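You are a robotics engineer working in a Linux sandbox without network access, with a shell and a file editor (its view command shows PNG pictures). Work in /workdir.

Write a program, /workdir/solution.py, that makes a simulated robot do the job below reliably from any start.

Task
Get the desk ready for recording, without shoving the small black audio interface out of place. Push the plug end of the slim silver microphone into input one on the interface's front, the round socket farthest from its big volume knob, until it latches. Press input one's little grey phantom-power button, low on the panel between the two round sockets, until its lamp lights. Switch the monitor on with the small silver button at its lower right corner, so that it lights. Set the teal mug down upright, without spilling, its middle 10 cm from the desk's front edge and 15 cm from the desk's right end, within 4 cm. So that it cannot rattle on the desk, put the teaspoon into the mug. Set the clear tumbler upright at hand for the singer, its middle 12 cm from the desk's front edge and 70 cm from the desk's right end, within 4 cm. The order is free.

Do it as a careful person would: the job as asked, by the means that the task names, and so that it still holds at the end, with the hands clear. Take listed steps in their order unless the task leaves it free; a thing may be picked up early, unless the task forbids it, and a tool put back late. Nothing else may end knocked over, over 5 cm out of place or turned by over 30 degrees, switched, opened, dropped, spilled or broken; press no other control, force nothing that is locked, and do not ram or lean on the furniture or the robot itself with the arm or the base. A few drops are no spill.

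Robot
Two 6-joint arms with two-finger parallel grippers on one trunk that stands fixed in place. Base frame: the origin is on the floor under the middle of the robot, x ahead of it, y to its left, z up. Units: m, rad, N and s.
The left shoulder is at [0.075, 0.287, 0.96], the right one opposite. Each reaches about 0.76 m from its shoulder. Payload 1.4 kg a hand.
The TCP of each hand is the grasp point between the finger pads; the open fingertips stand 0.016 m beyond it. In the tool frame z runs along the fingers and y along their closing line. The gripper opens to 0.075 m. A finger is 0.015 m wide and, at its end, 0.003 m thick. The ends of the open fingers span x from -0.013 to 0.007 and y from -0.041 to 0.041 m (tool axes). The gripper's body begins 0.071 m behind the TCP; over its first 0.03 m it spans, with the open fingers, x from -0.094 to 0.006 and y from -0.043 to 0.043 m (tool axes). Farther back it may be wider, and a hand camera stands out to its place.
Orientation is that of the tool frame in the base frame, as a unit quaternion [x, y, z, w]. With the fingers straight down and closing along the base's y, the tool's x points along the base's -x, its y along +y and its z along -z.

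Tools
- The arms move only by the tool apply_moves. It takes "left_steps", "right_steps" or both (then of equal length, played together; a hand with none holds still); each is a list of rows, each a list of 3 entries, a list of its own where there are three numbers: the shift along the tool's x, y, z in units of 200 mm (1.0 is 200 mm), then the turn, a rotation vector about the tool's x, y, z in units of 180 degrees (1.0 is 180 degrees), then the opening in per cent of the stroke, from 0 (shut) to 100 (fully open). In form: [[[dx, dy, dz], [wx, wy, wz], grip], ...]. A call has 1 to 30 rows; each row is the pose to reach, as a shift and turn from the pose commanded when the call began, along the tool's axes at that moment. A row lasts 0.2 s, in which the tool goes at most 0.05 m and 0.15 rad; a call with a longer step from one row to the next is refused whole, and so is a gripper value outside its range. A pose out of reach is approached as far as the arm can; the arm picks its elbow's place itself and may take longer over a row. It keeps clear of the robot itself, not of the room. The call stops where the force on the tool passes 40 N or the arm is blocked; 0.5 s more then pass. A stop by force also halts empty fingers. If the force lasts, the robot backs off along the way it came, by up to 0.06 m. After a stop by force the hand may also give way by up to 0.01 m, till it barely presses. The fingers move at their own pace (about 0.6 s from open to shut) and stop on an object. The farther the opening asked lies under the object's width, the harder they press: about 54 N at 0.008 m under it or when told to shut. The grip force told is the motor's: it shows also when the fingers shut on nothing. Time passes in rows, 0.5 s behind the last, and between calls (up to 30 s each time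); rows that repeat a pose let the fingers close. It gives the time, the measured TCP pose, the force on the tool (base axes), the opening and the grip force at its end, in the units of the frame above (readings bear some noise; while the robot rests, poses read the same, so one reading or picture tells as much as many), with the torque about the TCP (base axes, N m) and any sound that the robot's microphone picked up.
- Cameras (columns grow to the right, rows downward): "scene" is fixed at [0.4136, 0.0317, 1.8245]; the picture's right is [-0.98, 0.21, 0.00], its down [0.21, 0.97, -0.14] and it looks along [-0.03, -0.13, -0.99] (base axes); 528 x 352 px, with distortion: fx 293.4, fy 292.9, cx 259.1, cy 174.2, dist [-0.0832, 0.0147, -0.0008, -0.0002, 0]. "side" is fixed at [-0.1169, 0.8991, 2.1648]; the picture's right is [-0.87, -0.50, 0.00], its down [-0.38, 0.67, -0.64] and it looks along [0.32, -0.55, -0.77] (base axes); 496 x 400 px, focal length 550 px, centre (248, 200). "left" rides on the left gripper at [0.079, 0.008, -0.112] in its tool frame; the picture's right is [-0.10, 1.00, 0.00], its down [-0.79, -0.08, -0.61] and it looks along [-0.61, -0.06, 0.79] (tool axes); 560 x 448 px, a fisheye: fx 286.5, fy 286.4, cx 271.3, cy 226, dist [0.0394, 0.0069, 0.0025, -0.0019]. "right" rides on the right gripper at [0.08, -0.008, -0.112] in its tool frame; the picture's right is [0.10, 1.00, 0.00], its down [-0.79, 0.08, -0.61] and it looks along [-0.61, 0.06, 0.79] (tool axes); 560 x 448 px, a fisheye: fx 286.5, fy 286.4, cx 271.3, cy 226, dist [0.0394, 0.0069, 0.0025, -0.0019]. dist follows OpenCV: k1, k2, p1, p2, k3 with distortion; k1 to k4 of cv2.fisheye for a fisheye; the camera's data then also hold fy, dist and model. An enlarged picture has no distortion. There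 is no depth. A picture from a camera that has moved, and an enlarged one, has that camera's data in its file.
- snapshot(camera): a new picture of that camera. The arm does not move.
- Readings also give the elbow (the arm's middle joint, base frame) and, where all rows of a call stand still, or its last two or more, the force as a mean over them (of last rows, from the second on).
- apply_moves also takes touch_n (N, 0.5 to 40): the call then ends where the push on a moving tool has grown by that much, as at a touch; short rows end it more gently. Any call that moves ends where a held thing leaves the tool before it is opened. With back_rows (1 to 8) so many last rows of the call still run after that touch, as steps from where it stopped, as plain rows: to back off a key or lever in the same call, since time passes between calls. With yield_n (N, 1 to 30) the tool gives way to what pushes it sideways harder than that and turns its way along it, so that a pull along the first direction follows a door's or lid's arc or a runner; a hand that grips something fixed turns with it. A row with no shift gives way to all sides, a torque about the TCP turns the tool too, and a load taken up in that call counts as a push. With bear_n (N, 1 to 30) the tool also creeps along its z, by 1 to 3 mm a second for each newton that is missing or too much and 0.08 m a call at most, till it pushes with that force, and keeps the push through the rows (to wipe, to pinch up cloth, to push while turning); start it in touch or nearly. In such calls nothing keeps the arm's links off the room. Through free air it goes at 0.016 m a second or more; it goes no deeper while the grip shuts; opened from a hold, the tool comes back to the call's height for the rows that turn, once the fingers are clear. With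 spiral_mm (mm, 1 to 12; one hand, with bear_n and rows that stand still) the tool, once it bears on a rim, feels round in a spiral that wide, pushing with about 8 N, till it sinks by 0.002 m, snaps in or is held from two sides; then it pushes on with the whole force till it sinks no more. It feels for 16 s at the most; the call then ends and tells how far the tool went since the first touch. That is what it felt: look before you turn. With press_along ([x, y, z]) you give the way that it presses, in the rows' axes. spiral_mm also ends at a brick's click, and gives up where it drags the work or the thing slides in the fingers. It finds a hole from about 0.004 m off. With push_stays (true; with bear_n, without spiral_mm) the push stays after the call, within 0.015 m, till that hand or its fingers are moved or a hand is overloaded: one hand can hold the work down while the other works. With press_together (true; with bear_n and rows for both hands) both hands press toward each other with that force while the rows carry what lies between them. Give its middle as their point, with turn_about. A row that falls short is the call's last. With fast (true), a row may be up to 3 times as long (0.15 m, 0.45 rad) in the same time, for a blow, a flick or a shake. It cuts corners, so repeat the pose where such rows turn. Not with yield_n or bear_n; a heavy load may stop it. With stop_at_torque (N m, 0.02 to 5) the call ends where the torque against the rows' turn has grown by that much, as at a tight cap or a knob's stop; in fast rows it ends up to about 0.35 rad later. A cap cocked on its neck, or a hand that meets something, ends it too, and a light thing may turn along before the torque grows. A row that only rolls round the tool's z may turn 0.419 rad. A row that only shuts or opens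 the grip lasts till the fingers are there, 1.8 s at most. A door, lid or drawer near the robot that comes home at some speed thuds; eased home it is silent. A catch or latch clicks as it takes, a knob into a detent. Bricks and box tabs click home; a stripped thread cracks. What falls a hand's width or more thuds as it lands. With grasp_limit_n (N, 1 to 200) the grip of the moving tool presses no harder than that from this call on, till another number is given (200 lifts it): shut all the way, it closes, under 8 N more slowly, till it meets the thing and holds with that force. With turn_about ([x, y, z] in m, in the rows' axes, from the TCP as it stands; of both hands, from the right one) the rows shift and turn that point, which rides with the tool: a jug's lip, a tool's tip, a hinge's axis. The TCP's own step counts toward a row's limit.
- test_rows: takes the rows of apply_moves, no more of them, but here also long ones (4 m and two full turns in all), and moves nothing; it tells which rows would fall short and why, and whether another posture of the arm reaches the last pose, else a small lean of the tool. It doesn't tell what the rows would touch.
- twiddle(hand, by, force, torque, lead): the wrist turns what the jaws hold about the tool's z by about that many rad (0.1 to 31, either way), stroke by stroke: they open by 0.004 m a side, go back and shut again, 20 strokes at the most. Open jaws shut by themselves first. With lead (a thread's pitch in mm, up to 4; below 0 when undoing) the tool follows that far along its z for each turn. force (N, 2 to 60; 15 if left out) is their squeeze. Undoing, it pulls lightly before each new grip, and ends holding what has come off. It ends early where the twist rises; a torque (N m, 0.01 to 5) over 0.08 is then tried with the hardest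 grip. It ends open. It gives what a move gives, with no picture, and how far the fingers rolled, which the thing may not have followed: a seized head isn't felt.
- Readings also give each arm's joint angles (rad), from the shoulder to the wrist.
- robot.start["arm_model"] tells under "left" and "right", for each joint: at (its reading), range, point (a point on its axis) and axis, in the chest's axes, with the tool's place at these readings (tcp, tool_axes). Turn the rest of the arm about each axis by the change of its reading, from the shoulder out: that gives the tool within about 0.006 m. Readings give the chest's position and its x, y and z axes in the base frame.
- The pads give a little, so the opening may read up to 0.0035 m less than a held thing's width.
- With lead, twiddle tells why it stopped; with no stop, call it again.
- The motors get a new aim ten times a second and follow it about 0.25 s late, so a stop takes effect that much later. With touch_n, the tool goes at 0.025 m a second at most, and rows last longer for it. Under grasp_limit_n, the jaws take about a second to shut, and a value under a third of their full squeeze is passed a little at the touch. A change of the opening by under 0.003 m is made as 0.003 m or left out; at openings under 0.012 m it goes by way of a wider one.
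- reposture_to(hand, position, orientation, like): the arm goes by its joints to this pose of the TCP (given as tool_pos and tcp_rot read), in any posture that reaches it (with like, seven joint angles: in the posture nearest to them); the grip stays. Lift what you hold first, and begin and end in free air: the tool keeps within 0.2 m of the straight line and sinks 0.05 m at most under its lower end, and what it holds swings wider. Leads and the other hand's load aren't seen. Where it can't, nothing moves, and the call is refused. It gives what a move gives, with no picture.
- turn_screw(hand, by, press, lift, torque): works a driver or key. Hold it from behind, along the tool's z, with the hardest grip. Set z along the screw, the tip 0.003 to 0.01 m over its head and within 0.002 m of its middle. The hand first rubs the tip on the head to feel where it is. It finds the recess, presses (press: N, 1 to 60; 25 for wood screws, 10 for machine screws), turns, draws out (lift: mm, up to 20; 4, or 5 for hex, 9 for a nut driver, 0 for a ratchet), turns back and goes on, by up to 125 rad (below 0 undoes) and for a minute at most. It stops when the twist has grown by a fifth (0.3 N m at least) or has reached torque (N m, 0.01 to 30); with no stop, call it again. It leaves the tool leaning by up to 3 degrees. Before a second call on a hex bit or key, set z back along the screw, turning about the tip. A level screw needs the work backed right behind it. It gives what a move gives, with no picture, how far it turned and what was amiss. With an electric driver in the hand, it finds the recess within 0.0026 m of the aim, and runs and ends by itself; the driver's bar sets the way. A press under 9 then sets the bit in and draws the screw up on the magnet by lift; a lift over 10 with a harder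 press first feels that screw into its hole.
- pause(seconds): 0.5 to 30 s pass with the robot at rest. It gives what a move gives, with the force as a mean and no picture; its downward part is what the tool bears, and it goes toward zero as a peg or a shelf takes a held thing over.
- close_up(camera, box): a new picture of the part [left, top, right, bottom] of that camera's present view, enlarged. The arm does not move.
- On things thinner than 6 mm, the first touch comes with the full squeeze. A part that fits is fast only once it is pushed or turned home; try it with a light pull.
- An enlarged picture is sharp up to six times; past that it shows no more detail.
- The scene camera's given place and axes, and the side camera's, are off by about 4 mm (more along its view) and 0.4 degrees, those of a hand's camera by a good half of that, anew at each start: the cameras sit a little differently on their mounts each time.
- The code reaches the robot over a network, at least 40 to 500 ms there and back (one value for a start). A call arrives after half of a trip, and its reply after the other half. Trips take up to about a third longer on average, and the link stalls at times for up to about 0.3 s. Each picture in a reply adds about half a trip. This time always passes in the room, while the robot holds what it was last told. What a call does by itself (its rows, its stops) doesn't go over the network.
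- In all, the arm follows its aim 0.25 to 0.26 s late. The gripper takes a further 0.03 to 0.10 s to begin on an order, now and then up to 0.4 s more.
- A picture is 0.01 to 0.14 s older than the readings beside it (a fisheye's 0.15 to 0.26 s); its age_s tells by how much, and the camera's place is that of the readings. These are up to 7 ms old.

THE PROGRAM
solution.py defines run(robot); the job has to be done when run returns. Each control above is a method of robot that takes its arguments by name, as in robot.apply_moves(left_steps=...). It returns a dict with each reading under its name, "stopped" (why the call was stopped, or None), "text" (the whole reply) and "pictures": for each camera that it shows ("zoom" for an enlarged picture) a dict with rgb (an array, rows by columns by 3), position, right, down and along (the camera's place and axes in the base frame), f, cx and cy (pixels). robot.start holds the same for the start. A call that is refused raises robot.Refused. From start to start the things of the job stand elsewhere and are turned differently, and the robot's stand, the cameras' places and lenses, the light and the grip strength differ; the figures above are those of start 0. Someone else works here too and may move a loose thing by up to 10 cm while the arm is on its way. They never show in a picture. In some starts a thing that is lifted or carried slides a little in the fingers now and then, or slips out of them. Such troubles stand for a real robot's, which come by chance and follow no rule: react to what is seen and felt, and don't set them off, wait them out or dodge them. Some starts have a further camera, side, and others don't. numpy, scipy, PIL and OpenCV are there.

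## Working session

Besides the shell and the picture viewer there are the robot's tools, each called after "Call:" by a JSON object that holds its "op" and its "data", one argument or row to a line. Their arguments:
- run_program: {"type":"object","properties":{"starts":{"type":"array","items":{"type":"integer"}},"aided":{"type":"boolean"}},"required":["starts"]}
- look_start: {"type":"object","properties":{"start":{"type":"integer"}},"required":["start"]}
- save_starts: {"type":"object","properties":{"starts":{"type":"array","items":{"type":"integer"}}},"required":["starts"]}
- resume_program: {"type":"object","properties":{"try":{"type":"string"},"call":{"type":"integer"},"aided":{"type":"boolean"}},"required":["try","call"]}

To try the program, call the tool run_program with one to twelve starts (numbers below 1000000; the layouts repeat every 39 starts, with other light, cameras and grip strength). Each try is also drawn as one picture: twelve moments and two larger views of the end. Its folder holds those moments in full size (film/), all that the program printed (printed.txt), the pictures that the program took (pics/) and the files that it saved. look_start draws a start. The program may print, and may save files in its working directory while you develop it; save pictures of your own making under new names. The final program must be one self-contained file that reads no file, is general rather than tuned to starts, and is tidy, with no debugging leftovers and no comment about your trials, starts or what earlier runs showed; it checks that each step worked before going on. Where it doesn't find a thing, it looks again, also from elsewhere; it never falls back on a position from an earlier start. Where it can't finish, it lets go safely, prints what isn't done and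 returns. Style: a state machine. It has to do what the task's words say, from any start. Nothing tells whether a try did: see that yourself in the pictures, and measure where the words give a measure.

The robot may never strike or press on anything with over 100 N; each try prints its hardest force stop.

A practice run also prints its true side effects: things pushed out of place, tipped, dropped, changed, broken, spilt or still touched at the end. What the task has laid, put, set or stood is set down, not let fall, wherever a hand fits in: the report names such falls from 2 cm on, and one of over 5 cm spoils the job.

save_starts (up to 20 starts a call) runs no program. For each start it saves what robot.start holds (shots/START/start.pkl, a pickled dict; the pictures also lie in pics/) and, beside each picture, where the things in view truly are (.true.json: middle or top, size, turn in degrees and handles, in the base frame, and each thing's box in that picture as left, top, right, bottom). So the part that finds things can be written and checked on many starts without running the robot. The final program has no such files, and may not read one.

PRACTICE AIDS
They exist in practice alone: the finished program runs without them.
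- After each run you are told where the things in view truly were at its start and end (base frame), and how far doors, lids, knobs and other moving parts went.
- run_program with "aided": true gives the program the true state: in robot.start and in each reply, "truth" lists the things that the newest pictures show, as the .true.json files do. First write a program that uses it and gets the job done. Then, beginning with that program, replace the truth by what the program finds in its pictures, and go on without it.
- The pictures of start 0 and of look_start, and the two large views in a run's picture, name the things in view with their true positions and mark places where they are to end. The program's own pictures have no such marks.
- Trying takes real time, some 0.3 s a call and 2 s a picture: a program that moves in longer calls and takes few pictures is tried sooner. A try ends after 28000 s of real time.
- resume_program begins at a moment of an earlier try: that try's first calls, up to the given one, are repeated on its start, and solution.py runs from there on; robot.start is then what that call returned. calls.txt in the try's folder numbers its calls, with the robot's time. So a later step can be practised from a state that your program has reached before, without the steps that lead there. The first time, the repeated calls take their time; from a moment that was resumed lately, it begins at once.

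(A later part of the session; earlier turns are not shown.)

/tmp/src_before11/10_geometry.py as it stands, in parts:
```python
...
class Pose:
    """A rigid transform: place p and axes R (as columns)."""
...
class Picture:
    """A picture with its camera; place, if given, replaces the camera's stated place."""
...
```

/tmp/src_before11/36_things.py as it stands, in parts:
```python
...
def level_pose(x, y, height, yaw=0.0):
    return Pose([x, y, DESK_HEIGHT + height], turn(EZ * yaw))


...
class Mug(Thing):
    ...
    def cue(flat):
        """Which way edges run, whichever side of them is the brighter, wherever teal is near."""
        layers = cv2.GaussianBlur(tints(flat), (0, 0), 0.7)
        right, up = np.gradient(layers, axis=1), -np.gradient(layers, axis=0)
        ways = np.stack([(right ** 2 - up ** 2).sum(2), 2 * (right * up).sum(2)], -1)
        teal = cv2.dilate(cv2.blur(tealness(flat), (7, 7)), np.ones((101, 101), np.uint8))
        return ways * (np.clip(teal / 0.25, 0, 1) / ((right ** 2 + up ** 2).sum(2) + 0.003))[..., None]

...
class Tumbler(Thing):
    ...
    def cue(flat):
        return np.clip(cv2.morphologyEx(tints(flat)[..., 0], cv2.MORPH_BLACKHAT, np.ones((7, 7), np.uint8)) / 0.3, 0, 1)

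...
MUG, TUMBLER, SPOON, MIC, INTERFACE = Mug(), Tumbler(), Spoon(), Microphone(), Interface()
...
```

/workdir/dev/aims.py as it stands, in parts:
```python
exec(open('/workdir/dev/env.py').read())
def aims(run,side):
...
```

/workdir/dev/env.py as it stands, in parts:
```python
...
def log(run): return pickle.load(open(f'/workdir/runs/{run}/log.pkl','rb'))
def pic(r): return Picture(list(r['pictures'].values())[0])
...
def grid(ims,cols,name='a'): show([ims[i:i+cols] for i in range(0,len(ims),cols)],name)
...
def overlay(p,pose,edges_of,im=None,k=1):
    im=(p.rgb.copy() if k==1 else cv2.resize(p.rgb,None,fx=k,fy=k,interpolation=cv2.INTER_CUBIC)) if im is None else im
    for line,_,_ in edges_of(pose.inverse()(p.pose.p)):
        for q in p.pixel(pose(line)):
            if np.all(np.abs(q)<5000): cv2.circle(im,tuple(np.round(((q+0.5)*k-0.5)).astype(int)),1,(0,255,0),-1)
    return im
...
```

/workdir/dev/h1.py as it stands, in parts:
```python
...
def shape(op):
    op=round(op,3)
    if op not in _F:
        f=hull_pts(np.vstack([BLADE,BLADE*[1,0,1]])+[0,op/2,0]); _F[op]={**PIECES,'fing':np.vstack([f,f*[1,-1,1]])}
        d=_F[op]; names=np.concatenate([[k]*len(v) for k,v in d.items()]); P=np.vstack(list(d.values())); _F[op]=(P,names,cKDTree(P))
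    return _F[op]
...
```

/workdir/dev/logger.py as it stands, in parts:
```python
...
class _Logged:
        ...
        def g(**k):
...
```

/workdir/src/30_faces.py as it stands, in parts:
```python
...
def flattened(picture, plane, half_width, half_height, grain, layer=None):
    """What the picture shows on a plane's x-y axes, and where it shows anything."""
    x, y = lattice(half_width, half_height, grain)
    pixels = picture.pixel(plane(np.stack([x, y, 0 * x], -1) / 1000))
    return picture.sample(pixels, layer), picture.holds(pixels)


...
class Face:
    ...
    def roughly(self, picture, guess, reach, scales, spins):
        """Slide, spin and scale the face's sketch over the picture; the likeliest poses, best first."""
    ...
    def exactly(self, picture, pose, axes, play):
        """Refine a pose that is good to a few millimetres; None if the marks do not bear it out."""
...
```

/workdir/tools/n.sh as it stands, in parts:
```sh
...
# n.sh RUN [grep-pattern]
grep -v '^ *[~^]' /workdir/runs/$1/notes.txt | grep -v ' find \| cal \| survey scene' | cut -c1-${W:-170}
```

```bash
cd /workdir && cat src/34_outlines.py src/36_things.py
```

```text
# ---------------------------------------------------------------- things known by their outlines
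# An edge is (points, way across it, what changes that way), in the thing's own axes.

ANY = np.zeros(3)
BRIGHTER, WARMER, PALER = np.eye(3)


def tints(rgb):
    """Brightness, orange as against grey, and white as against any colour."""
    rgb = rgb.astype(np.float32)
    total = rgb.sum(-1) + 45
    return np.stack([np.log(total), 4 * (rgb[..., 0] - rgb[..., 2]) / total, np.log(rgb.min(-1) + 15)], -1)


def trace(picture, guess, edges_of, play, reaches):
    """Pull a thing's edges onto those in the picture.

    play holds how far the guess may be off along and about the thing's own axes; reaches (m) how far
    edges are sought in each round. Gives the pose and the share of the edges that lie on the picture's.
    """
    layers = cv2.GaussianBlur(tints(picture.rgb), (0, 0), 0.7)
    pose, share, play = guess, 0.0, np.asarray(play, float)
    for reach in reaches:
        edges = edges_of(pose.inverse()(picture.pose.p))
        points = np.vstack([line for line, _, _ in edges])
        along = np.vstack([unit(np.gradient(line, axis=0)) for line, _, _ in edges])
        across = np.vstack([np.broadcast_to(way, line.shape) for line, way, _ in edges])
        sense = np.vstack([np.broadcast_to(change, line.shape) for line, _, change in edges])
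        pixels = picture.pixel(pose(points))
        tangent = unit(picture.pixel(pose(points + 1e-4 * along)) - pixels)
        normal = tangent[:, ::-1] * [1, -1]
        normal *= np.sign(np.sum(normal * (picture.pixel(pose(points + 1e-4 * across)) - pixels), 1))[:, None]
        per_m = picture.focal[0] / np.median(np.linalg.norm(pose(points) - picture.pose.p, axis=1))
        span = max(int(reach * per_m), 3)
        steps = np.arange(-span - 1, span + 2)
        line = pixels[:, None] + normal[:, None] * steps[:, None]
        profile = sum(picture.sample(line + side * tangent[:, None], layers) for side in (-3, -1.5, 0, 1.5, 3)) / 5
        slope = profile[:, 2:] - profile[:, :-2]
        strength = np.where(sense.any(1)[:, None], np.einsum("nsc,nc->ns", slope, sense), np.linalg.norm(slope, axis=2))
        best = np.argmax(strength * (1 - 0.4 * (steps[1:-1] / span) ** 2), 1).clip(1, 2 * span - 1)
        before, peak, after = (strength[np.arange(len(best)), best + k] for k in (-1, 0, 1))
        offset = best - span + np.clip(0.5 * (before - after) / np.minimum(before - 2 * peak + after, -1e-6), -1, 1)
        seen = picture.holds(pixels, 2)
        use = seen & (peak > 0.04)
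        if use.sum() < 12:
            return guess, 0.0
        found, blur = pixels + normal * offset[:, None], max(0.5, span / 6)

        def placed(change):
            return guess @ Pose(change[:3], turn(change[3:]))

        def misses(scaled):
            off = np.sum((picture.pixel(placed(scaled * play)(points[use])) - found[use]) * normal[use], 1)
            return np.r_[np.sign(off) * np.sqrt(np.log1p((off / blur) ** 2)) / 2, scaled]

        now = guess.inverse() @ pose
        pose = placed(least_squares(misses, np.r_[now.p, turn_of(now.R)] / play, max_nfev=15).x * play)
        off = np.abs(np.sum((picture.pixel(pose(points)) - found) * normal, 1))
        share = np.sum(use & (off < max(1.2, 0.0006 * per_m))) / max(seen.sum(), 0.6 * len(seen))
    return pose, share


def arc(radius, first, last, count):
    """Points of a circle about the z axis, and their outward directions."""
    angles = np.linspace(first, last, count)
    out = np.stack([np.cos(angles), np.sin(angles), 0 * angles], 1)
    return out * radius, out


def flanks(eye, heights, radii):
    """The two lines where a body of revolution about z turns away from the eye."""
    distance = np.hypot(eye[0], eye[1])
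    slope = np.gradient(radii, heights)
    half = np.arccos(np.clip((radii + slope * (eye[2] - heights)) / distance, -1, 1))
    for side in (-1, 1):
        angles = bearing(eye) + side * half
        out = np.stack([np.cos(angles), np.sin(angles), 0 * angles], 1)
        yield out * radii[:, None] + np.outer(heights, EZ), out


def greyness(flat):
    """1 where a patch is as colourless as steel, 0 where it is as warm as its wood."""
    warmth = tints(flat)[..., 1]
    return np.clip((0.85 - warmth / max(np.percentile(warmth, 70), 0.3)) / 0.4, 0, 1)


def tealness(rgb):
    red, green, blue = np.moveaxis(rgb.astype(np.float32), -1, 0)
    return np.clip(4 * (np.minimum(np.minimum(green, 1.1 * blue), 2 * green - blue) - red) / (green + red + 20), 0, 1)


def level_pose(x, y, height, yaw=0.0):
    return Pose([x, y, DESK_HEIGHT + height], turn(EZ * yaw))


class Thing:
    """A thing that rests on the desk, found by its plan and then by its edges.

    Subclasses give name, level (of the origin over the desk), radius (mm), yaws, cue, plan and edges.
    """

    grain, least_match, least_share, least_held_share = 0.7, 0.3, 0.55, 0.4
    rolls = (0.0,)                                # how it may lie turned about its x axis

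    def kernel(self, yaw):
        """Weights that add up to 1 on the plan and to -1 on a band around it."""
        def turned(x, y):
            return self.plan(x * np.cos(yaw) + y * np.sin(yaw), y * np.cos(yaw) - x * np.sin(yaw))
        inside = drawn(self.radius + 10, self.radius + 10, turned, self.grain)
        band = np.clip(3 * cv2.GaussianBlur(inside, (0, 0), 3.5 * self.grain), 0, 1) * (inside < 0.15)
        return inside / inside.sum() - band / band.sum()

    def roughly(self, picture, area, slack):
        """Scores and poses of the best matches within an area (a pose and half sizes), best first."""
        middle, half = area
        margin, trials = self.radius + 10, []
        for rise in (-0.014, 0.0, 0.014) if slack else (0.0,):
            plane = Pose([*middle.p[:2], DESK_HEIGHT + self.level + rise], middle.R)
            flat, seen = flattened(picture, plane, *(1000 * np.array(half) + margin), self.grain)
            cue = (np.atleast_3d(self.cue(flat)) * seen[..., None]).astype(np.float32)
            for yaw in self.yaws:
                scores = cv2.matchTemplate(cue, self.kernel(yaw), cv2.TM_CCORR)
                _, score, _, place = cv2.minMaxLoc(scores)
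                offset = (place - (np.array(scores.shape[::-1]) - 1) / 2) * [1, -1] / self.grain / 1000
                trials.append((score, plane @ Pose([*offset, 0], turn(EZ * yaw))))
        return [trial for trial in sorted(trials, key=lambda trial: -trial[0])[:3] if trial[0] > self.least_match]

    def exactly(self, picture, guess, slack):
        """The pose and its share of edges; slack is 0 for a camera whose place is well known, else 1."""
        play = [0.01, 0.01, 0.0005 + 0.01 * slack, 0.005 + 0.04 * slack, 0.005 + 0.04 * slack, 0.1]
        return max((trace(picture, guess @ rolled(roll), self.edges, play, [0.006, 0.003, 0.0015, 0.001])
                    for roll in self.rolls), key=lambda fit: fit[1])

    def find(self, picture, guess, reach, slack):
        """Its pose, which is at most so far from the guess."""
        area = Pose(guess.p, np.eye(3)), (reach, reach)
        starts = [guess] + [pose for _, pose in self.roughly(picture, area, slack)]
        pose, share = max((self.exactly(picture, start, slack) for start in starts), key=lambda fit: fit[1])
        note("find", self.name, slack, share)
        if share < self.least_share:
            raise Setback(f"{self.name} is not in sight")
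        return self.finished(picture, pose)

    def finished(self, picture, pose):
        return pose

    def held(self, picture, guess):
        """The pose and its share of edges, when a hand holds it about as guessed."""
        return trace(picture, guess, self.edges, [0.005, 0.003, 0.005, 0.1, 0.1, 0.05], [0.007, 0.004, 0.002, 0.001])

    def outline(self, lengths, widths, heights, change):
        """Both long sides of a thing that lies along x."""
        return [(np.c_[lengths, side * widths, heights], side * EY, change) for side in (-1, 1)]


class Mug(Thing):
    """The origin is the middle of the rim; x points to the handle."""

    name, level, radius, yaws = "the mug", 0.095, 40, (0.0,)
    least_match, middle = 0.5, (0.008, 0, 0)
    wall, depth, weight, pinch = 0.0375, 0.089, 5.0, 0.018
    posts = np.array([[0, 0, 0, 0.040], [0.058, 0, -0.008, 0.018]])

    @staticmethod
    def cue(flat):
        """Which way edges run, whichever side of them is the brighter, wherever teal is near."""
        layers = cv2.GaussianBlur(tints(flat), (0, 0), 0.7)
        right, up = np.gradient(layers, axis=1), -np.gradient(layers, axis=0)
        ways = np.stack([(right ** 2 - up ** 2).sum(2), 2 * (right * up).sum(2)], -1)
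        teal = cv2.dilate(cv2.blur(tealness(flat), (7, 7)), np.ones((101, 101), np.uint8))
        return ways * (np.clip(teal / 0.25, 0, 1) / ((right ** 2 + up ** 2).sum(2) + 0.003))[..., None]

    def kernel(self, yaw):
        ring = drawn(50, 50, lambda x, y: np.abs(np.hypot(x, y) - 38) < 1.5, self.grain)
        angle = 2 * np.arctan2(*lattice(50, 50, self.grain)[::-1])
        return (np.stack([np.cos(angle), np.sin(angle)], -1) * (ring / ring.sum())[..., None]).astype(np.float32)

    def edges(self, eye):
        heights = np.linspace(-0.085, -0.008, 20)
        lining, out = arc(0.0383, 0, 2 * np.pi, 90)
        sides = flanks(eye, heights, 0.0398 + 0.016 * heights) if np.hypot(*eye[:2]) > 0.1 else ()
        return [(lining, -out, PALER)] + [(*flank, WARMER) for flank in sides]

    def finished(self, picture, pose):
        """Turn the pose to the handle: the side that sticks out teal, or else one that the body hides."""
        loop = np.array([[r, 0, z] for r, z in ((50, -15), (60, -19), (68, -30), (70, -45), (66, -60), (55, -72))])
        yaws = np.radians(np.arange(0, 360, 4))
        pixels = picture.pixel(pose(np.array([loop @ turn(EZ * yaw).T for yaw in yaws]) / 1000))
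        ring = arc(0.041, 0, 2 * np.pi, 40)[0]
        body = np.zeros(picture.rgb.shape[:2], np.float32)
        hull = cv2.convexHull(picture.pixel(pose(np.r_[ring, ring - self.level * EZ])).clip(-5e3, 5e3).astype(np.int32))
        cv2.fillConvexPoly(body, hull, 1.0)
        hidden = (picture.sample(pixels, body) > 0.5) | ~picture.holds(pixels)
        scores = np.where(hidden, 0.2, np.minimum(tealness(picture.sample(pixels)), 0.5)).mean(1)
        scores = sum(np.roll(scores, k) for k in (-2, -1, 0, 1, 2))
        return pose @ Pose(np.zeros(3), turn(EZ * yaws[np.argmax(scores)]))

    @staticmethod
    def spoon_lean(picture, pose):
        """The way that a spoon's handle leans on the rim, seen as a stripe across lining and rim; or None."""
        ways, skews, slopes = np.meshgrid(*map(np.radians, (range(0, 360, 3), range(-24, 25, 8), range(52, 73, 5))))
        ways, skews, slopes = ways.ravel(), skews.ravel(), slopes.ravel()
        rests = pose.p + 0.034 * np.c_[np.cos(ways), np.sin(ways), 0 * ways]
        along = np.c_[np.cos(ways + skews) * np.cos(slopes), np.sin(ways + skews) * np.cos(slopes), np.sin(slopes)]
        lines = rests[:, None] + along[:, None] * np.linspace(-0.032, 0.026, 16)[:, None]
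        across = np.cross(along, unit(picture.pose.p - rests))
        end_on = np.linalg.norm(across, axis=1) < 0.55
        layers = cv2.GaussianBlur(tints(picture.rgb), (0, 0), 1.0)
        left, *middles, right = (picture.sample(picture.pixel(lines + side * unit(across)[:, None]), layers)
                                 for side in (-0.0065, -0.0016, 0, 0.0016, 0.0065))
        stripes = np.max([np.minimum(*(np.linalg.norm(middle - side, axis=2) for side in (left, right)))
                          for middle in middles], 0) - 0.5 * np.linalg.norm(left - right, axis=2)
        steel = tealness(picture.sample(picture.pixel(lines))) < 0.3
        scores = (np.clip(stripes / 0.3, 0, 1) * steel).mean(1) * ~end_on
        note("lean", scores.max(), np.degrees([ways[scores.argmax()], skews[scores.argmax()], slopes[scores.argmax()]]))
        return ways[scores.argmax()] if scores.max() > 0.66 else None


class Tumbler(Thing):
    """The origin is the middle of the rim, which shows as a dark ring."""

    name, level, radius, yaws = "the tumbler", 0.092, 40, (0.0,)
    wall, weight, pinch, middle = 0.038, 2.5, 0.024, (0, 0, 0)
    posts = np.array([[0, 0, 0, 0.040]])

    @staticmethod
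    def cue(flat):
        return np.clip(cv2.morphologyEx(tints(flat)[..., 0], cv2.MORPH_BLACKHAT, np.ones((7, 7), np.uint8)) / 0.3, 0, 1)

    @staticmethod
    def plan(x, y):
        return np.abs(np.hypot(x, y) - 38) < 1.6

    def edges(self, eye):
        ring, out = arc(1.0, 0, 2 * np.pi, 60)
        return [(ring * 0.0399, out, BRIGHTER), (ring * 0.0373, -out, BRIGHTER)]


class Spoon(Thing):
    """The origin is its middle, 7 mm over the desk; x points to the bowl."""

    name, level, radius, yaws = "the teaspoon", 0.007, 72, np.radians(np.arange(0, 360, 4))
    LENGTHS = (-70, -68, -64, -55, -45, -30, 0, 15, 22, 26, 32, 40, 47, 55, 62, 67, 70)
    WIDTHS = (1, 3.6, 4.5, 4.6, 4.4, 4, 2.8, 2.2, 2.2, 7.5, 11.8, 14, 14.3, 13.2, 10.5, 6.5, 1)
    HEIGHTS = (-5, -5, -5.5, -5.8, -4.7, -2.5, 3.2, 5.5, 5, 4.5, 4, 3.5, 3, 2.5, 2, 1.7, 1.5)
    least_held_share, rolls = 0.2, (0.0, -0.33, 0.33)
    posts = np.array([[x, 0, 0.007, 0.006 if x < 0.03 else 0.014] for x in np.linspace(-0.065, 0.057, 11)])
    cue = staticmethod(greyness)

    def plan(self, x, y):
        return np.abs(y) < np.interp(x, self.LENGTHS, self.WIDTHS, left=0, right=0)

    def spine(self, lengths):
        """Points of its middle line at so many metres from the origin."""
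        lengths = np.asarray(lengths, float)
        return np.stack([lengths, 0 * lengths, np.interp(1000 * lengths, self.LENGTHS, self.HEIGHTS) / 1000], -1)

    def edges(self, eye, first=-0.069):
        edges = []
        for lengths in (np.arange(first, 0.02, 0.003), np.arange(0.025, 0.0695, 0.0015)):
            widths = np.interp(1000 * lengths, self.LENGTHS, self.WIDTHS) / 1000
            edges += self.outline(lengths, widths, self.spine(lengths)[:, 2], WARMER)
        return edges


class Microphone(Thing):
    """The origin is the middle of its axis; x points to the plug's end and z to the latch slot."""

    name, level, radius, yaws = "the microphone", 0.010, 82, np.radians(np.arange(0, 360, 4))
    END = Pose([0.08, 0, 0], np.c_[EZ, EY, -EX])          # the plug's end: x to the slot, z along the body
    posts = np.array([[x, 0, 0.011, 0.011] for x in np.linspace(-0.07, 0.07, 9)])
    cue = staticmethod(greyness)

    @staticmethod
    def plan(x, y):
        return np.abs(y) < np.interp(x, (-80, -38, -8, 67, 68, 80), (7, 6.6, 10, 10, 8, 8), left=0, right=0)

    def edges(self, eye):
        edges, eye = [], self.END.inverse()(eye)
        for first, last in ((0.014, 0.031), (0.046, 0.086), (0.090, 0.116), (0.120, 0.145)):
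            heights = np.arange(first, last, 0.002)
            radii = np.interp(heights, [0.088, 0.118], [0.010, 0.0066])
            edges += [(line, out, ANY) for line, out in flanks(eye, heights, radii)]
        ring = arc(0.010, bearing(eye) - 1.0, bearing(eye) + 1.0, 16)[0]
        edges += [(ring + 0.032 * EZ, -EZ, BRIGHTER), (ring + 0.044 * EZ, EZ, BRIGHTER)]
        for side in (-1, 1):
            long, short = np.linspace(0.018, 0.024, 8), np.linspace(-0.002, 0.002, 5)
            edges.append((np.outer(long, EZ) + [0.01, side * 0.003, 0], side * EY, BRIGHTER))
            edges.append((np.outer(short, EY) + [0.01, 0, 0.021 + side * 0.005], side * EZ, BRIGHTER))
        return [(self.END(line), way @ self.END.R.T, change) for line, way, change in edges]

    def marked(self, picture, pose):
        """How much darker the black band and the slot show than the steel around them."""
        near = bearing(self.END.inverse()(pose.inverse()(picture.pose.p)))
        ring = arc(0.010, near - 0.5, near + 0.5, 7)[0]
        heights = np.array([0.0335, 0.038, 0.0425, 0.0275, 0.0305, 0.0455, 0.050, 0.054])
        shades = tints(picture.sample(picture.pixel((pose @ self.END)(ring + heights[:, None, None] * EZ))))[..., 0]
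        return float(shades[3:].mean() - shades[:3].mean())

    def traced(self, picture, guess, play, reaches):
        """The best tracing from several places along its axis, among them where the black band fits best."""
        slid = [guess @ Pose([x, 0, 0], np.eye(3)) for x in np.arange(-2, 2.01, 0.1) * play[0]]
        starts = guess, slid[6], max(slid, key=lambda start: self.marked(picture, start))
        return max((trace(picture, start, self.edges, play, reaches) for start in starts), key=lambda fit: fit[1])

    def slot(self, picture, pose, least_contrast):
        """How far the slot shows rolled from where a pose has it; None if it does not show."""
        near = bearing(self.END.inverse()(pose.inverse()(picture.pose.p)))
        ring = arc(0.010, near - 1.35, near + 1.35, 55)[0]
        heights = np.array([0.0195, 0.0225, 0.0285, 0.0305])
        shades = tints(picture.sample(picture.pixel((pose @ self.END)(ring + heights[:, None, None] * EZ))))[..., 0]
        darker = np.convolve(shades[2:].mean(0) - shades[:2].mean(0), np.ones(11) / 11, "same")
        return -bearing(ring[darker.argmax()]) if darker.max() > least_contrast else None

    def finished(self, picture, pose):
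        """Rolled as its slot shows; a slot that does not show lies underneath."""
        roll = self.slot(picture, pose, 0.2)
        return pose @ rolled(np.pi - roll_of(pose) if roll is None else roll)

    def held(self, picture, guess):
        play, reaches = [0.006, 0.002, 0.004, 0.04, 0.05, 0.02], [0.005, 0.003, 0.0015, 0.001, 0.001]
        pose, share = self.traced(picture, guess, play, reaches)
        roll = self.slot(picture, pose, 0.45) or 0.0
        return self.traced(picture, pose @ rolled(roll), play, reaches) if abs(roll) > 0.1 else (pose, share)

    def exactly(self, picture, guess, slack):
        play = [0.01, 0.01, 0.0005 + 0.01 * slack, 0.2, 0.005 + 0.04 * slack, 0.1]
        pose, share = self.traced(picture, guess, play, [0.004, 0.002, 0.001, 0.001])
        return pose, share * (self.marked(picture, pose) > 0.35)


class Interface(Thing):
    """The origin is the middle of its black lid; x points away from the robot."""

    name, level, radius, yaws = "the interface", 0.050, 130, np.radians(np.arange(-45, 46, 1.5))
    grain, least_match = 0.4, 0.6
    SOCKET = Pose([-0.0645, 0.0895, -0.0215], np.c_[-EY, EZ, -EX])
    posts = np.array([[x, y, 0.018, 0.033] for x in (-0.048, 0, 0.038) for y in np.linspace(-0.082, 0.082, 6)])

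    @staticmethod
    def cue(flat):
        return greyness(flat) * np.clip(2 - 5 * flat.mean(2) / np.percentile(flat.mean(2), 70) / 2, 0, 1)

    @staticmethod
    def plan(x, y):
        return block(x, y, 135, 215)

    def find(self, picture, guess, reach, slack):
        for _, pose in self.roughly(picture, (Pose(guess.p, np.eye(3)), (reach, reach)), slack):
            return pose
        raise Setback(f"{self.name} is not in sight")


MUG, TUMBLER, SPOON, MIC, INTERFACE = Mug(), Tumbler(), Spoon(), Microphone(), Interface()


def mosaic(pictures, plane, half_width, half_height, grain):
    """Log colours that the pictures show on a plane; NaN where none shows it."""
    whole = np.full((*lattice(half_width, half_height, grain)[0].shape, 3), np.nan, np.float32)
    for picture in pictures:
        flat, seen = flattened(picture, plane, half_width, half_height, grain)
        whole[seen] = np.log(flat[seen] + 5.0)
    return whole


def strongest_step(profile, inner, outer):
    """Where a profile rises most, comparing so many values after and before; and by how much."""
    rises = np.convolve(np.nan_to_num(profile), np.r_[np.ones(inner) / inner, -np.ones(outer) / outer], "valid")
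    known = np.convolve(np.isnan(profile), np.ones(inner + outer), "valid") == 0
    return np.argmax(rises * known) + outer - 0.5, np.max(rises * known)


def desk_corner(pictures, inside):
    """The desk's front right corner, with x into the desk; inside is a point of its bare front part."""
    grain, half_width, half_height, bevel = 0.5, 620, 330, 0.017
    trials = []
    for yaw in np.radians(np.arange(-10, 10.1, 1.0)):
        plane = level_pose(*inside[:2], 0.0, yaw) @ Pose(np.zeros(3), np.c_[EY, -EX, EZ])
        red, green, blue = np.moveaxis(mosaic(pictures, plane, half_width, half_height, grain), -1, 0)
        hues = np.stack([3 * (green - 0.6 * red - 0.4 * blue), 0.5 * (red - blue)], -1)
        row, col = np.array(red.shape) // 2
        wood = np.nanmedian(hues[row - 20:row + 20, col - 120:col + 120], (0, 1))
        likeness = np.nan_to_num(np.exp(-np.sum(((hues - wood) / [0.12, 0.09]) ** 2, -1)))
        front, sharpness = strongest_step(likeness[:row + 10, col - 150:col + 200].mean(1), 5, 5)
        trials.append((sharpness, yaw, front, plane, hues[..., 0]))
    sharpness, yaw, front, plane, olive = max(trials, key=lambda trial: trial[0])
    strip = olive[int(front) + 5:int(front) + 105, :col - 50]
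    profile = np.where(np.isnan(strip).mean(0) < 0.5, np.median(np.nan_to_num(strip, nan=-1), 0), np.nan)
    end, contrast = strongest_step(profile, 8, 8)
    if sharpness < 0.25 or contrast < 0.08:
        raise Setback("the desk's edges are not in sight")
    return Pose(plane([(end - col) / grain / 1000, (row - front) / grain / 1000 + bevel, 0]), turn(EZ * yaw))
```

```bash
cd /workdir && cat > /tmp/t34.py <<'E'
exec(open('/workdir/dev/env.py').read())
import re,os
cases=[]
for d in sorted(glob.glob('runs/04[1-9]_*')+glob.glob('runs/05[01]_*')+glob.glob('runs/03[67]_*')):
    run=os.path.basename(d)
    if not os.path.exists(d+'/notes.txt'): continue
    N=open(d+'/notes.txt').read()
    S=[(int(m[1]),[float(x) for x in m[2].split()]) for m in re.finditer(r'#(\d+) t\d+ survey \w+ tumbler \[(.*?)\]y',N)]
    F=[(int(m[1]),float(m[2])) for m in re.finditer(r'#(\d+) t\d+ find the tumbler 1 (\S+)',N)]
    if not F: continue
    L=log(run)
    for i,sh in F:
        prev=[s for s in S if s[0]<i]
        if prev: cases.append((run,i,sh,prev[-1][1],L[i][2]['pictures'],L[i][2]['by'][2:6]))
pickle.dump(cases,open('/tmp/tum.pkl','wb'))
print(len(cases),[(c[0][1:].replace('_start',':'),c[1],round(c[2],2)) for c in cases if c[2]<0.75])
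ims=[]
for run,i,sh,p,P,by in cases:
    if sh<0.6 and not(run.endswith('76') and i>240):
        P=Picture(list(P.values())[0]); im=overlay(P,level_pose(*p[:2],0.092),TUMBLER.edges); im=cv2.resize(im,(380,int(380*im.shape[0]/im.shape[1])),interpolation=cv2.INTER_AREA)
        cv2.putText(im,f'{run[1:]} {i} {sh:.2f}',(2,14),0,0.5,(255,255,0)); ims.append(im)
grid(ims[:8],4)
E
python3 /tmp/t34.py; cat src/50_carrying.py
```

```text
108 [('37:45', 197, 0.73), ('41:64', 294, 0.69), ('46:68', 184, 0.19), ('50:175', 228, 0.23), ('50:74', 207, 0.3), ('50:76', 227, 0.44), ('50:76', 236, 0.2), ('50:76', 245, 0.41), ('50:76', 254, 0.22), ('50:76', 263, 0.38), ('50:76', 272, 0.23), ('50:76', 281, 0.23), ('50:76', 290, 0.2)]


# ---------------------------------------------------------------- carrying

PINCH_OPENING = 0.026


def look_in_hand(rig, arm, thing, grip):
    """Where a held thing sits in the tool's axes; grip is where it sat before."""
    if not arm.holds:
        raise Setback(f"{thing.name} is not in the hand")
    if thing is SPOON and arm.width < 0.003:
        return grip                               # it has rolled on edge, and shows no outline
    guess = arm.pose @ grip
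    picture = rig.close_up(arm.side, guess(thing.posts[:, :3]), 0.012 + thing.posts[:, 3].max())
    pose, share = thing.held(picture, guess)
    note("held", thing, share, guess.inverse()(pose.p) * 1e3, np.degrees(turn_of(guess.R.T @ pose.R)).round(0), arm.width)
    if share < thing.least_held_share:
        raise Setback(f"{thing.name} has slipped in the hand")
    return arm.pose.inverse() @ pose


def low_way(desk, arm, thing, grip, start, end, without=()):
    """The lowest straight way for the hand that takes a held thing from one pose to another, or None."""
    count = int(max(start.gap(end)[0] / 0.02, start.gap(end)[1] / 0.1)) + 2
    for height in (0.015, 0.035, 0.06, 0.09, 0.12):
        poses = [start.toward(end, share).shifted(height * EZ) for share in np.linspace(0, 1, count)]
        hands = [pose @ grip.inverse() for pose in poses]
        if all(desk.room(thing, pose, without) > 0.008 and desk.hand_room(hand, 0.02, (thing, *without)) > 0.008
               for pose, hand in zip(poses, hands)) and arm.reaches(*hands):
            return hands
    return None


def lay_down(arm, pose, opening):
    """Lower the hand onto a pose until it feels the desk, let the thing come to rest between the fingers, and rise."""
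    arm.step_to(pose.shifted(0.012 * EZ))
    arm.touch_down(0.036)
    arm.relax()
    arm.grip(max(arm.width + 0.005, 0.012))
    arm.grip(opening)
    arm.glide(arm.aim.shifted(0.04 * EZ), speed=0.05)


def let_go(arm):
    """Lower whatever the hand still holds till it rests on something, and open."""
    with suppress(Setback):
        arm.glide(arm.aim.shifted(-0.012 * EZ), speed=0.03, rest=1)
        arm.touch_down(0.25, 0.005)
        arm.relax()
    arm.grip(arm.width + 0.02)
    arm.glide(arm.aim.shifted(0.04 * EZ), speed=0.05)


# ---------------------------------------------------------------- the mug and the tumbler, pinched by their walls

def off_handle(vessel, tool):
    """Whether a grip, given in the vessel's axes, keeps clear of its handle."""
    return vessel is not MUG or abs(bearing(tool(TIP))) > 50 * DEGREE


def rim_grips(desk, arm, vessel):
    """Tool poses in the vessel's axes that pinch its wall, the handiest first."""
    pose = desk.place(vessel)
    natural, options = arm.outward(pose.p) - bearing(pose.R[:, 0]), []
    for swing in np.arange(-75, 76, 15):
        for pitch in (22, 10, 34, 0, 45):
            for side in (-1, 1):
                R = tool_turn(natural + swing * DEGREE, pitch * DEGREE)
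                tool = Pose(side * vessel.wall * R[:, 1] - vessel.pinch * EZ - R @ TIP, R)
                room = desk.hand_room(pose @ tool, PINCH_OPENING, (vessel,))
                if room > 0.005 and all(off_handle(vessel, Pose(0 * EZ, turn(EZ * a)) @ tool) for a in (-0.3, 0.3)):
                    options.append((abs(swing) + 1.5 * abs(pitch - 22) + 3000 * max(0.025 - room, 0), tool))
    return [tool for _, tool in sorted(options, key=lambda option: option[0])]


def plan_move(rig, desk, vessel, spot):
    """An arm and a grip that take a vessel's middle to a spot, and the pose that it ends in; or None."""
    start = desk.place(vessel)
    riders = (SPOON,) if vessel is MUG and desk.spoon_in_mug() else ()
    for arm in sorted(rig.arms.values(), key=lambda arm: flat_distance(arm.chain.base, spot)):
        for tool in rim_grips(desk, arm, vessel):
            if not arm.reaches(*((start @ tool).shifted(rise * EZ) for rise in (0, 0.04, 0.09))):
                continue
            for spin in (0.0, -0.4, 0.4, -0.8, 0.8):
                R = turn(EZ * spin) @ start.R
                end = Pose(spot - R @ vessel.middle, R)
                if (desk.room(vessel, end, riders) > 0.005 and arm.reaches(end @ tool, (end @ tool).shifted(0.05 * EZ))
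                        and desk.hand_room(end @ tool, PINCH_OPENING, (vessel, *riders)) > 0.008):
                    way = low_way(desk, arm, vessel, tool.inverse(), start, end, riders)
                    if way:
                        return arm, tool, end, way
    return None


def pinch_vessel(rig, desk, arm, vessel, tool):
    """Close the fingers on its wall. Gives how far from its known place the hand has found it."""
    known = desk.places[vessel]
    arm.opening = STROKE
    arm.travel((known @ tool).shifted(0.09 * EZ))
    seen = look_from_hand(rig, desk, arm, vessel)
    if not off_handle(vessel, seen.inverse() @ Pose(seen.p, known.R) @ tool):
        raise Setback(f"{vessel.name} has been turned")
    arm.opening = PINCH_OPENING
    arm.step_to(Pose(seen.p, known.R) @ tool.shifted(0.045 * EZ), speed=0.08)
    seen = Pose(look_at(rig, arm.side, vessel, seen, 0.012).p, known.R)
    arm.step_to(seen @ tool.shifted((vessel.pinch + 0.008) * EZ))
    arm.step_to(seen @ tool, speed=0.03)
    note("pinch", (seen @ tool).inverse()(arm.pose.p) * 1e3, (seen.p - known.p) * 1e3)
    if arm.pose.p[2] > (seen @ tool).p[2] + 0.008:
        raise Setback(f"the fingers do not get astride the wall of {vessel.name}")
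    arm.poise()
    arm.grip(0.0, grasp_limit_n=45)
    return seen.p - known.p


def stand_vessel(arm, vessel, grip, start):
    """Set it down under the hand, as upright and as low as it stood at the start, and let go."""
    here = arm.pose @ grip
    down = Pose([*here.p[:2], start.p[2]], turn(EZ * (bearing(here.R[:, 0]) - bearing(start.R[:, 0]))) @ start.R)
    hand = down @ grip.inverse()
    arm.follow([hand.shifted(0.004 * EZ)], speed=0.025)
    arm.lean(np.zeros(3), down.p, hand.shifted(-0.003 * EZ), speed=0.02)
    note("down", (arm.pose.p - hand.p) * 1e3)
    arm.grip(PINCH_OPENING)
    arm.glide(arm.aim.shifted((vessel.pinch + 0.025) * EZ), speed=0.05)


def move_vessel(rig, desk, vessel, plan):
    arm, tool, end, way = plan
    known = desk.places[vessel]
    offset = pinch_vessel(rig, desk, arm, vessel, tool)
    grip = tool.inverse()
    start = arm.pose @ grip
    try:
        grip = look_in_hand(rig, arm, vessel, grip)
        start = arm.pose @ grip
        # Most of the offset is the error of the camera and the arm, which holds at the other end too.
        shifts = np.linspace(offset, 0.75 * desk.offset + offset[2] * EZ, len(way))
        way = [hand.shifted(shift) for hand, shift in zip(way, shifts)]
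        arm.lean(vessel.weight * EZ, start.p - 0.05 * EZ, speed=0.03)
        for _ in range(2):
            arm.step_to(way[0], speed=0.03)
        arm.follow(way, speed=0.07, spin=0.25, rest=1)
        desk.places[vessel] = end
        if vessel is MUG and desk.spoon_in_mug():
            desk.places[SPOON] = end @ known.inverse() @ desk.places[SPOON]
        grip = look_in_hand(rig, arm, vessel, grip)
    finally:
        arm.pressing = arm.holds
        if arm.holds:
            stand_vessel(arm, vessel, grip, start)


def plan_making_room(rig, desk, possible):
    """A vessel, and a plan to move it, after which possible(desk) would be true; or None."""
    steps = sorted(product((0.0, 0.05, 0.1), (0.0, -0.05, 0.05, -0.1, 0.1)), key=lambda step: np.hypot(*step))
    for (ahead, aside), vessel in product(steps, GOALS):
        if vessel in desk.places:
            spot = desk.goal(vessel) + desk.corner.R @ [ahead, aside, 0]
            plan = desk.margin(spot) > 0.06 and plan_move(rig, desk, vessel, spot)
            if plan and possible(desk.imagined(vessel, plan[2])):
                return vessel, plan
    return None
```

View /workdir/view/a.png

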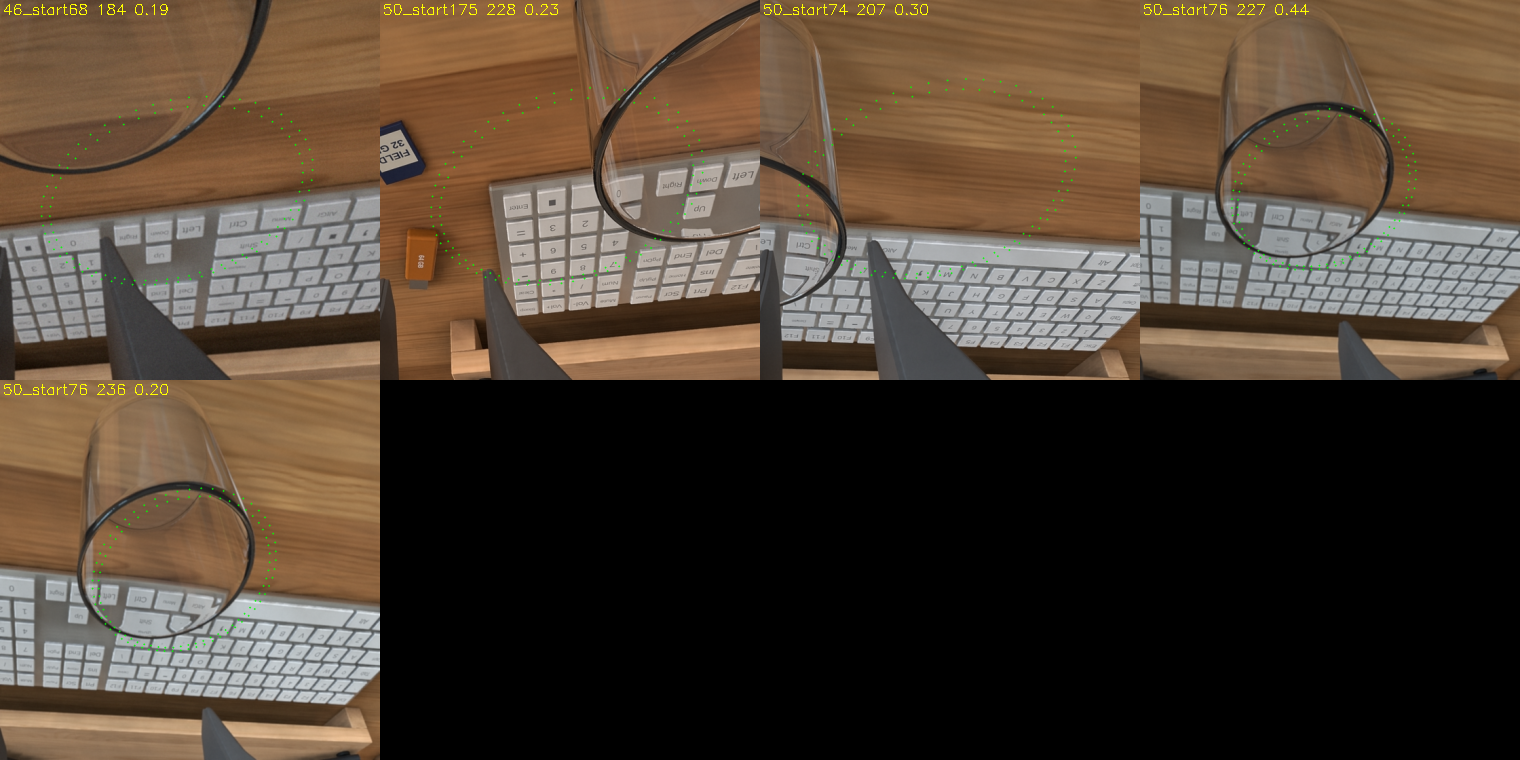

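```bash
cd /workdir && cat > /tmp/t35.py <<'E'
exec(open('/workdir/dev/env.py').read())
cases=pickle.load(open('/tmp/tum.pkl','rb')); ims=[]
for run,i,sh,p,P,by in cases:
    if run.endswith('76') and i<250:
        P=Picture(list(P.values())[0]); g=level_pose(*p[:2],0.092); area=Pose(g.p,np.eye(3)),(0.035,0.035)
        TUMBLER.least_match=-1
        R=TUMBLER.roughly(P,area,1); print(i,[(round(s,2),np.round((q.p-g.p)*1e3)) for s,q in R],[round(TUMBLER.exactly(P,q,1)[1],2) for s,q in R])
        f,seen=flattened(P,g,85,85,0.7); ims+= [cv2.resize(f,None,fx=3,fy=3),cv2.cvtColor(cv2.resize((TUMBLER.cue(f)*255).astype(np.uint8),None,fx=3,fy=3),cv2.COLOR_GRAY2RGB)]
grid(ims[:4],4)
E
python3 /tmp/t35.py
```

```text
227 [(0.3, array([  6.,  -6., -14.])), (0.22, array([ -4., -10.,   0.])), (0.13, array([-10., -10.,  14.]))] [np.float64(0.8), np.float64(0.82), np.float64(0.52)]
236 [(0.3, array([  6.,  -6., -14.])), (0.24, array([ -4., -10.,   0.])), (0.11, array([-10.,  -9.,  14.]))] [np.float64(0.83), np.float64(0.83), np.float64(0.46)]
245 [(0.29, array([  6.,  -6., -14.])), (0.22, array([ -4., -10.,   0.])), (0.12, array([-10.,  -9.,  14.]))] [np.float64(0.82), np.float64(0.82), np.float64(0.48)]
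```

View /workdir/view/a.png

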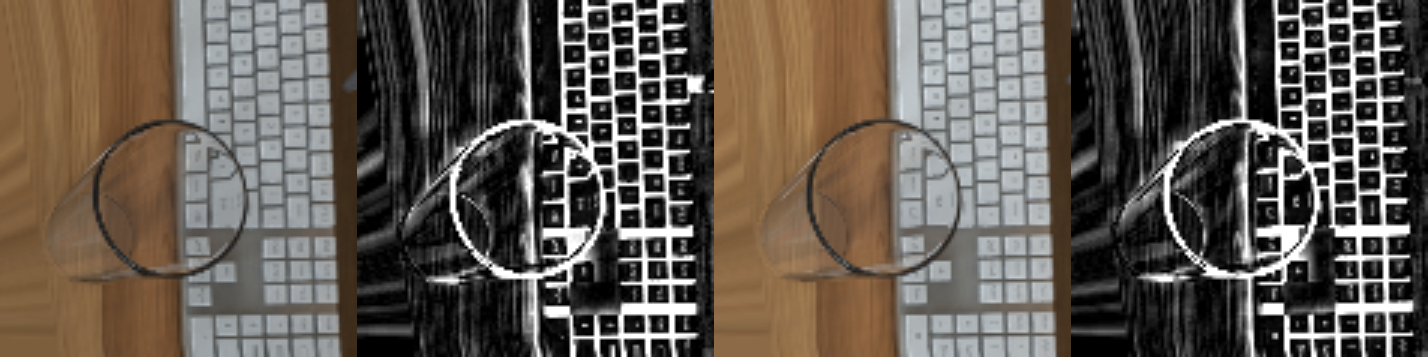

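```bash
cd /workdir && cat > /tmp/t36.py <<'E'
exec(open('/workdir/dev/env.py').read())
import re,os
# mug pictures offered to the tumbler finder and the other way round
out={'mug':[], 'tumbler':[]}
for d in sorted(glob.glob('runs/046_*')+glob.glob('runs/050_*')):
    run=os.path.basename(d); N=open(d+'/notes.txt').read(); L=log(run)
    for name,other in(('mug',TUMBLER),('tumbler',MUG)):
        S=[(int(m[1]),[float(x) for x in m[2].split()]) for m in re.finditer(r'#(\d+) t\d+ survey scene %s \[(.*?)\]y'%name,N)]
        i,p=S[0]; P=pic(L[i][2]); g=level_pose(*p[:2],other.level)
        lm=other.least_match; other.least_match=-1
        R=other.roughly(P,(Pose(g.p,np.eye(3)),(0.035,0.035)),0); other.least_match=lm
        out[name].append((round(R[0][0],2),round(float(max(other.exactly(P,q,0)[1] for q in (g,R[0][1]))),2)))
for k,v in out.items(): print(k,v)
E
python3 /tmp/t36.py; grep -n "not in sight" src/*.py | cut -c1-140; cat src/55_spoon.py
```

```text
mug [(0.16, 0.44), (0.17, 0.36), (0.16, 0.48), (0.17, 0.38), (0.13, 0.48), (0.11, 0.43), (0.19, 0.5), (0.19, 0.28), (0.23, 0.59), (0.2, 0.47), (0.18, 0.42), (0.24, 0.57), (0.12, 0.41), (0.19, 0.53), (0.16, 0.52), (0.21, 0.43), (0.2, 0.49), (0.09, 0.42), (0.14, 0.4), (0.18, 0.53), (0.14, 0.41), (0.18, 0.44), (0.18, 0.46), (0.2, 0.34)]
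tumbler [(0.03, 0.69), (0.01, 0.7), (0.03, 0.62), (0.14, 0.68), (0.01, 0.69), (0.0, 0.73), (0.16, 0.68), (0.02, 0.73), (0.01, 0.68), (0.01, 0.5), (0.01, 0.71), (0.02, 0.65), (0.02, 0.58), (0.02, 0.58), (0.0, 0.65), (0.12, 0.78), (0.0, 0.57), (0.05, 0.93), (0.02, 0.72), (0.03, 0.68), (0.0, 0.83), (0.0, 0.73), (0.01, 0.68), (0.03, 0.62)]
src/30_faces.py:118:        raise Setback(f"{self.name} is not in sight")
src/36_things.py:63:            raise Setback(f"{self.name} is not in sight")
src/36_things.py:273:        raise Setback(f"{self.name} is not in sight")
src/36_things.py:313:        raise Setback("the desk's edges are not in sight")
src/40_desk.py:24:            raise Setback(f"{thing.name} is not in sight")
src/60_buttons.py:97:    raise Setback(f"{BEZEL.name} is not in sight")
src/80_job.py:103:            raise Setback("the desk's edges are not in sight")


# ---------------------------------------------------------------- the teaspoon, pinched across its handle

SPOON_SLOPE = 66 * DEGREE


def handle_grip(along, yaw, pitch, lean):
    """The tool's pose in the spoon's axes, with the fingers' ends on the desk astride the handle."""
    R = turn(EX * lean * DEGREE) @ tool_turn(yaw, pitch * DEGREE)
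    tool = Pose(SPOON.spine(along) - R @ TIP, R)
    return tool.shifted(R[:, 2] * -(tool(hand_shape(PINCH_OPENING))[:, 2].min() + SPOON.level) / R[2, 2])


def can_pinch(desk, arm, spoon, tool):
    pose = spoon @ tool
    ends = pose([[x, y, TIP[2]] for x in (-0.005, 0.005) for y in (-0.016, 0.016)])
    return (desk.margin(ends) > 0.012 and desk.hand_room(pose, PINCH_OPENING, (SPOON,)) > 0.012
            and arm.reaches(pose, pose.shifted(0.035 * EZ), pose.shifted(0.07 * EZ)))


def dipping_grip(desk, arm, spoon):
    """A grip near the handle's end, with the bowl on the camera's side, so that it can be hung into the mug."""
    for pitch, along in product((-15, -8, 0, 6), (-0.038, -0.031)):
        tool = handle_grip(along, np.pi, pitch, 0)
        if can_pinch(desk, arm, spoon, tool):
            return tool
    return None


def dipped(mug, away):
    """The spoon's pose with its bowl on the mug's bottom and its handle sloping up and away."""
    R = turn(EZ * (away + np.pi)) @ turn(EY * SPOON_SLOPE)
    return Pose(mug.p - 0.015 * heading(away) - MUG.depth * EZ - R @ SPOON.spine(0.07), R)


def plan_dipping(rig, desk):
    """An arm, its grip, the way the handle is to point and a pose from which the mug can be seen; or None."""
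    arm, mug = rig.right, desk.place(MUG)
    tool = dipping_grip(desk, arm, desk.place(SPOON))
    for swing in np.radians([0, 15, -15, 30, -30, 45, -45, 60, -60]) if tool else ():
        away = arm.outward(mug.p) + swing
        hand = dipped(mug, away) @ tool
        column = [hand.shifted(rise * EZ - spare * heading(away)) for rise in (0, 0.05, 0.11) for spare in (0, 0.008)]
        if arm.reaches(*column) and desk.hand_room(hand, PINCH_OPENING, (MUG, SPOON)) > 0.01:
            for side in (0.06, -0.06):
                lookout = Pose(mug.p + 0.09 * EZ + side * hand.R[:, 1], tool_turn(away, 12 * DEGREE))
                if arm.reaches(lookout):
                    return arm, tool, away, lookout
    return None


def plan_turning(rig, desk):
    """An arm, a grip at the spoon's middle and a pose from which the spoon can be dipped; or None."""
    spoon = desk.place(SPOON)
    tilts = sorted(product((0, -12, 12, 24, 36), (0, -9, 9, -18, 18)), key=lambda tilt: abs(tilt[0]) + 2.5 * abs(tilt[1]))
    tools = [handle_grip(along, yaw, *tilt) for tilt, along, yaw in product(tilts, (-0.012, 0.004, -0.028), (0.0, np.pi))]
    grips = [(arm, tool) for arm in (rig.right, rig.left) for tool in tools if can_pinch(desk, arm, spoon, tool)]

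    def awkwardness(spot):
        return (flat_distance(spot.p, spoon.p) + 0.03 * spoon.gap(spot)[1]
                + 0.1 * max(abs(wrap(bearing(-spot.R[:, 0]) - rig.right.outward(spot.p))) - 1.0, 0))

    def suitable(spot):
        """Still good for dipping when the spoon ends a little off it."""
        return (desk.margin(spot(SPOON.posts[:, :3])) > 0.025 and desk.room(SPOON, spot) > 0.035
                and all(dipping_grip(desk, rig.right, spot.nudged(np.r_[-0.008, 0, 0, 0, 0, a])) for a in (-0.15, 0.15)))

    spots = [desk.corner @ Pose([x, y, SPOON.level], turn(EZ * yaw)) for x in (0.06, 0.09, 0.12, 0.15)
             for y in np.arange(0.10, 0.56, 0.05) for yaw in np.radians(np.arange(0, 360, 20))]
    spots = list(islice(filter(suitable, sorted(spots, key=awkwardness)), 30 if grips else 0))
    for (arm, tool), spot in product(grips, spots):
        if can_pinch(desk, arm, spot, tool):
            return arm, tool, spot
    return None


def pick_spoon(rig, desk, arm, tool):
    """Pinch the spoon and lift it a little. Gives the hand's pose at the pinch."""
    known = desk.places[SPOON]
    arm.opening = STROKE
    arm.travel((known @ tool).shifted(0.07 * EZ))
    seen = look_from_hand(rig, desk, arm, SPOON)
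    arm.step_to((upright(seen, SPOON) @ tool).shifted((seen.p[2] - known.p[2] + 0.035) * EZ), speed=0.08)
    seen = look_at(rig, arm.side, SPOON, seen, 0.012)
    level, pinched = upright(seen, SPOON), SPOON.spine(tool(TIP)[0])
    hand = level.shifted(seen(pinched) - level(pinched)) @ tool
    arm.opening = PINCH_OPENING
    arm.step_to(hand.shifted(0.016 * EZ))
    arm.step_to(hand.shifted(0.008 * EZ))
    arm.touch_down(0.024)
    note("touch", (arm.pose.p - hand.p) @ level.R * 1e3, (seen.p - known.p) * 1e3)
    arm.lean(-0.5 * EZ, arm.pose(TIP))
    arm.grip(0.0, grasp_limit_n=45)
    hand, arm.pressing = arm.pose, False
    arm.glide(arm.aim.shifted(0.022 * EZ), speed=0.04, rest=1)
    return hand


def turn_spoon(rig, desk, plan):
    arm, tool, spot = plan
    hand = pick_spoon(rig, desk, arm, tool)
    try:
        grip = look_in_hand(rig, arm, SPOON, tool.inverse())
        way = low_way(desk, arm, SPOON, tool.inverse(), desk.places[SPOON], spot)
        if way:
            arm.follow(way, speed=0.1, rest=1)
        else:
            arm.travel((spot @ tool).shifted(0.03 * EZ), grip(SPOON.posts[:, :3]), speed=0.12)
        hand, desk.places[SPOON] = spot @ tool, spot
    finally:
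        if arm.holds:
            lay_down(arm, hand, 0.018)


def dip_spoon(rig, desk, plan):
    arm, tool, away, lookout = plan
    pinch, grip = pick_spoon(rig, desk, arm, tool), tool.inverse()
    try:
        grip = look_in_hand(rig, arm, SPOON, grip)
        arm.travel(lookout, grip(SPOON.posts[:, :3]), speed=0.15)
        mug = look_at(rig, arm.side, MUG, desk.places[MUG])
        arm.travel((dipped(mug, away) @ grip.inverse()).shifted(0.11 * EZ), grip(SPOON.posts[:, :3]), speed=0.12)
        grip = look_in_hand(rig, arm, SPOON, grip)
        hand = dipped(mug, away) @ grip.inverse()
        for rise, speed in ((0.095, 0.05), (0.06, 0.05), (0.02, 0.05), (0.0, 0.02)):
            arm.step_to(hand.shifted(rise * EZ), speed)
        note("dip", (arm.pose.p - hand.p) * 1e3, (mug.p - desk.places[MUG].p) * 1e3, rig.snapshot(arm.side), tr("spoon"))
    except Setback:
        if arm.holds:
            arm.travel(pinch.shifted(0.04 * EZ), grip(SPOON.posts[:, :3]), speed=0.12)
            lay_down(arm, pinch, 0.018)
        raise
    arm.grip(0.022)
    arm.glide(arm.aim.shifted(0.04 * EZ - 0.02 * arm.aim.R[:, 2]), speed=0.05)


def look_into_mug(rig, desk):
    """Whether the spoon stands in the mug; its place is noted or forgotten."""
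    arm, mug = rig.right, desk.place(MUG)
    desk.places.pop(SPOON, None)
    for swing in (0.0, 0.8, -0.8):
        with suppress(Setback):
            look_down_on(arm, mug.p + 0.10 * EZ, swing)
            picture = rig.close_up(arm.side, mug.p, 0.085)
            away = MUG.spoon_lean(picture, MUG.find(picture, mug, 0.035, 1))
            note("in mug", away, tr("spoon"))
            if away is not None:
                desk.places[SPOON] = dipped(mug, away)
                return True
    return False
```

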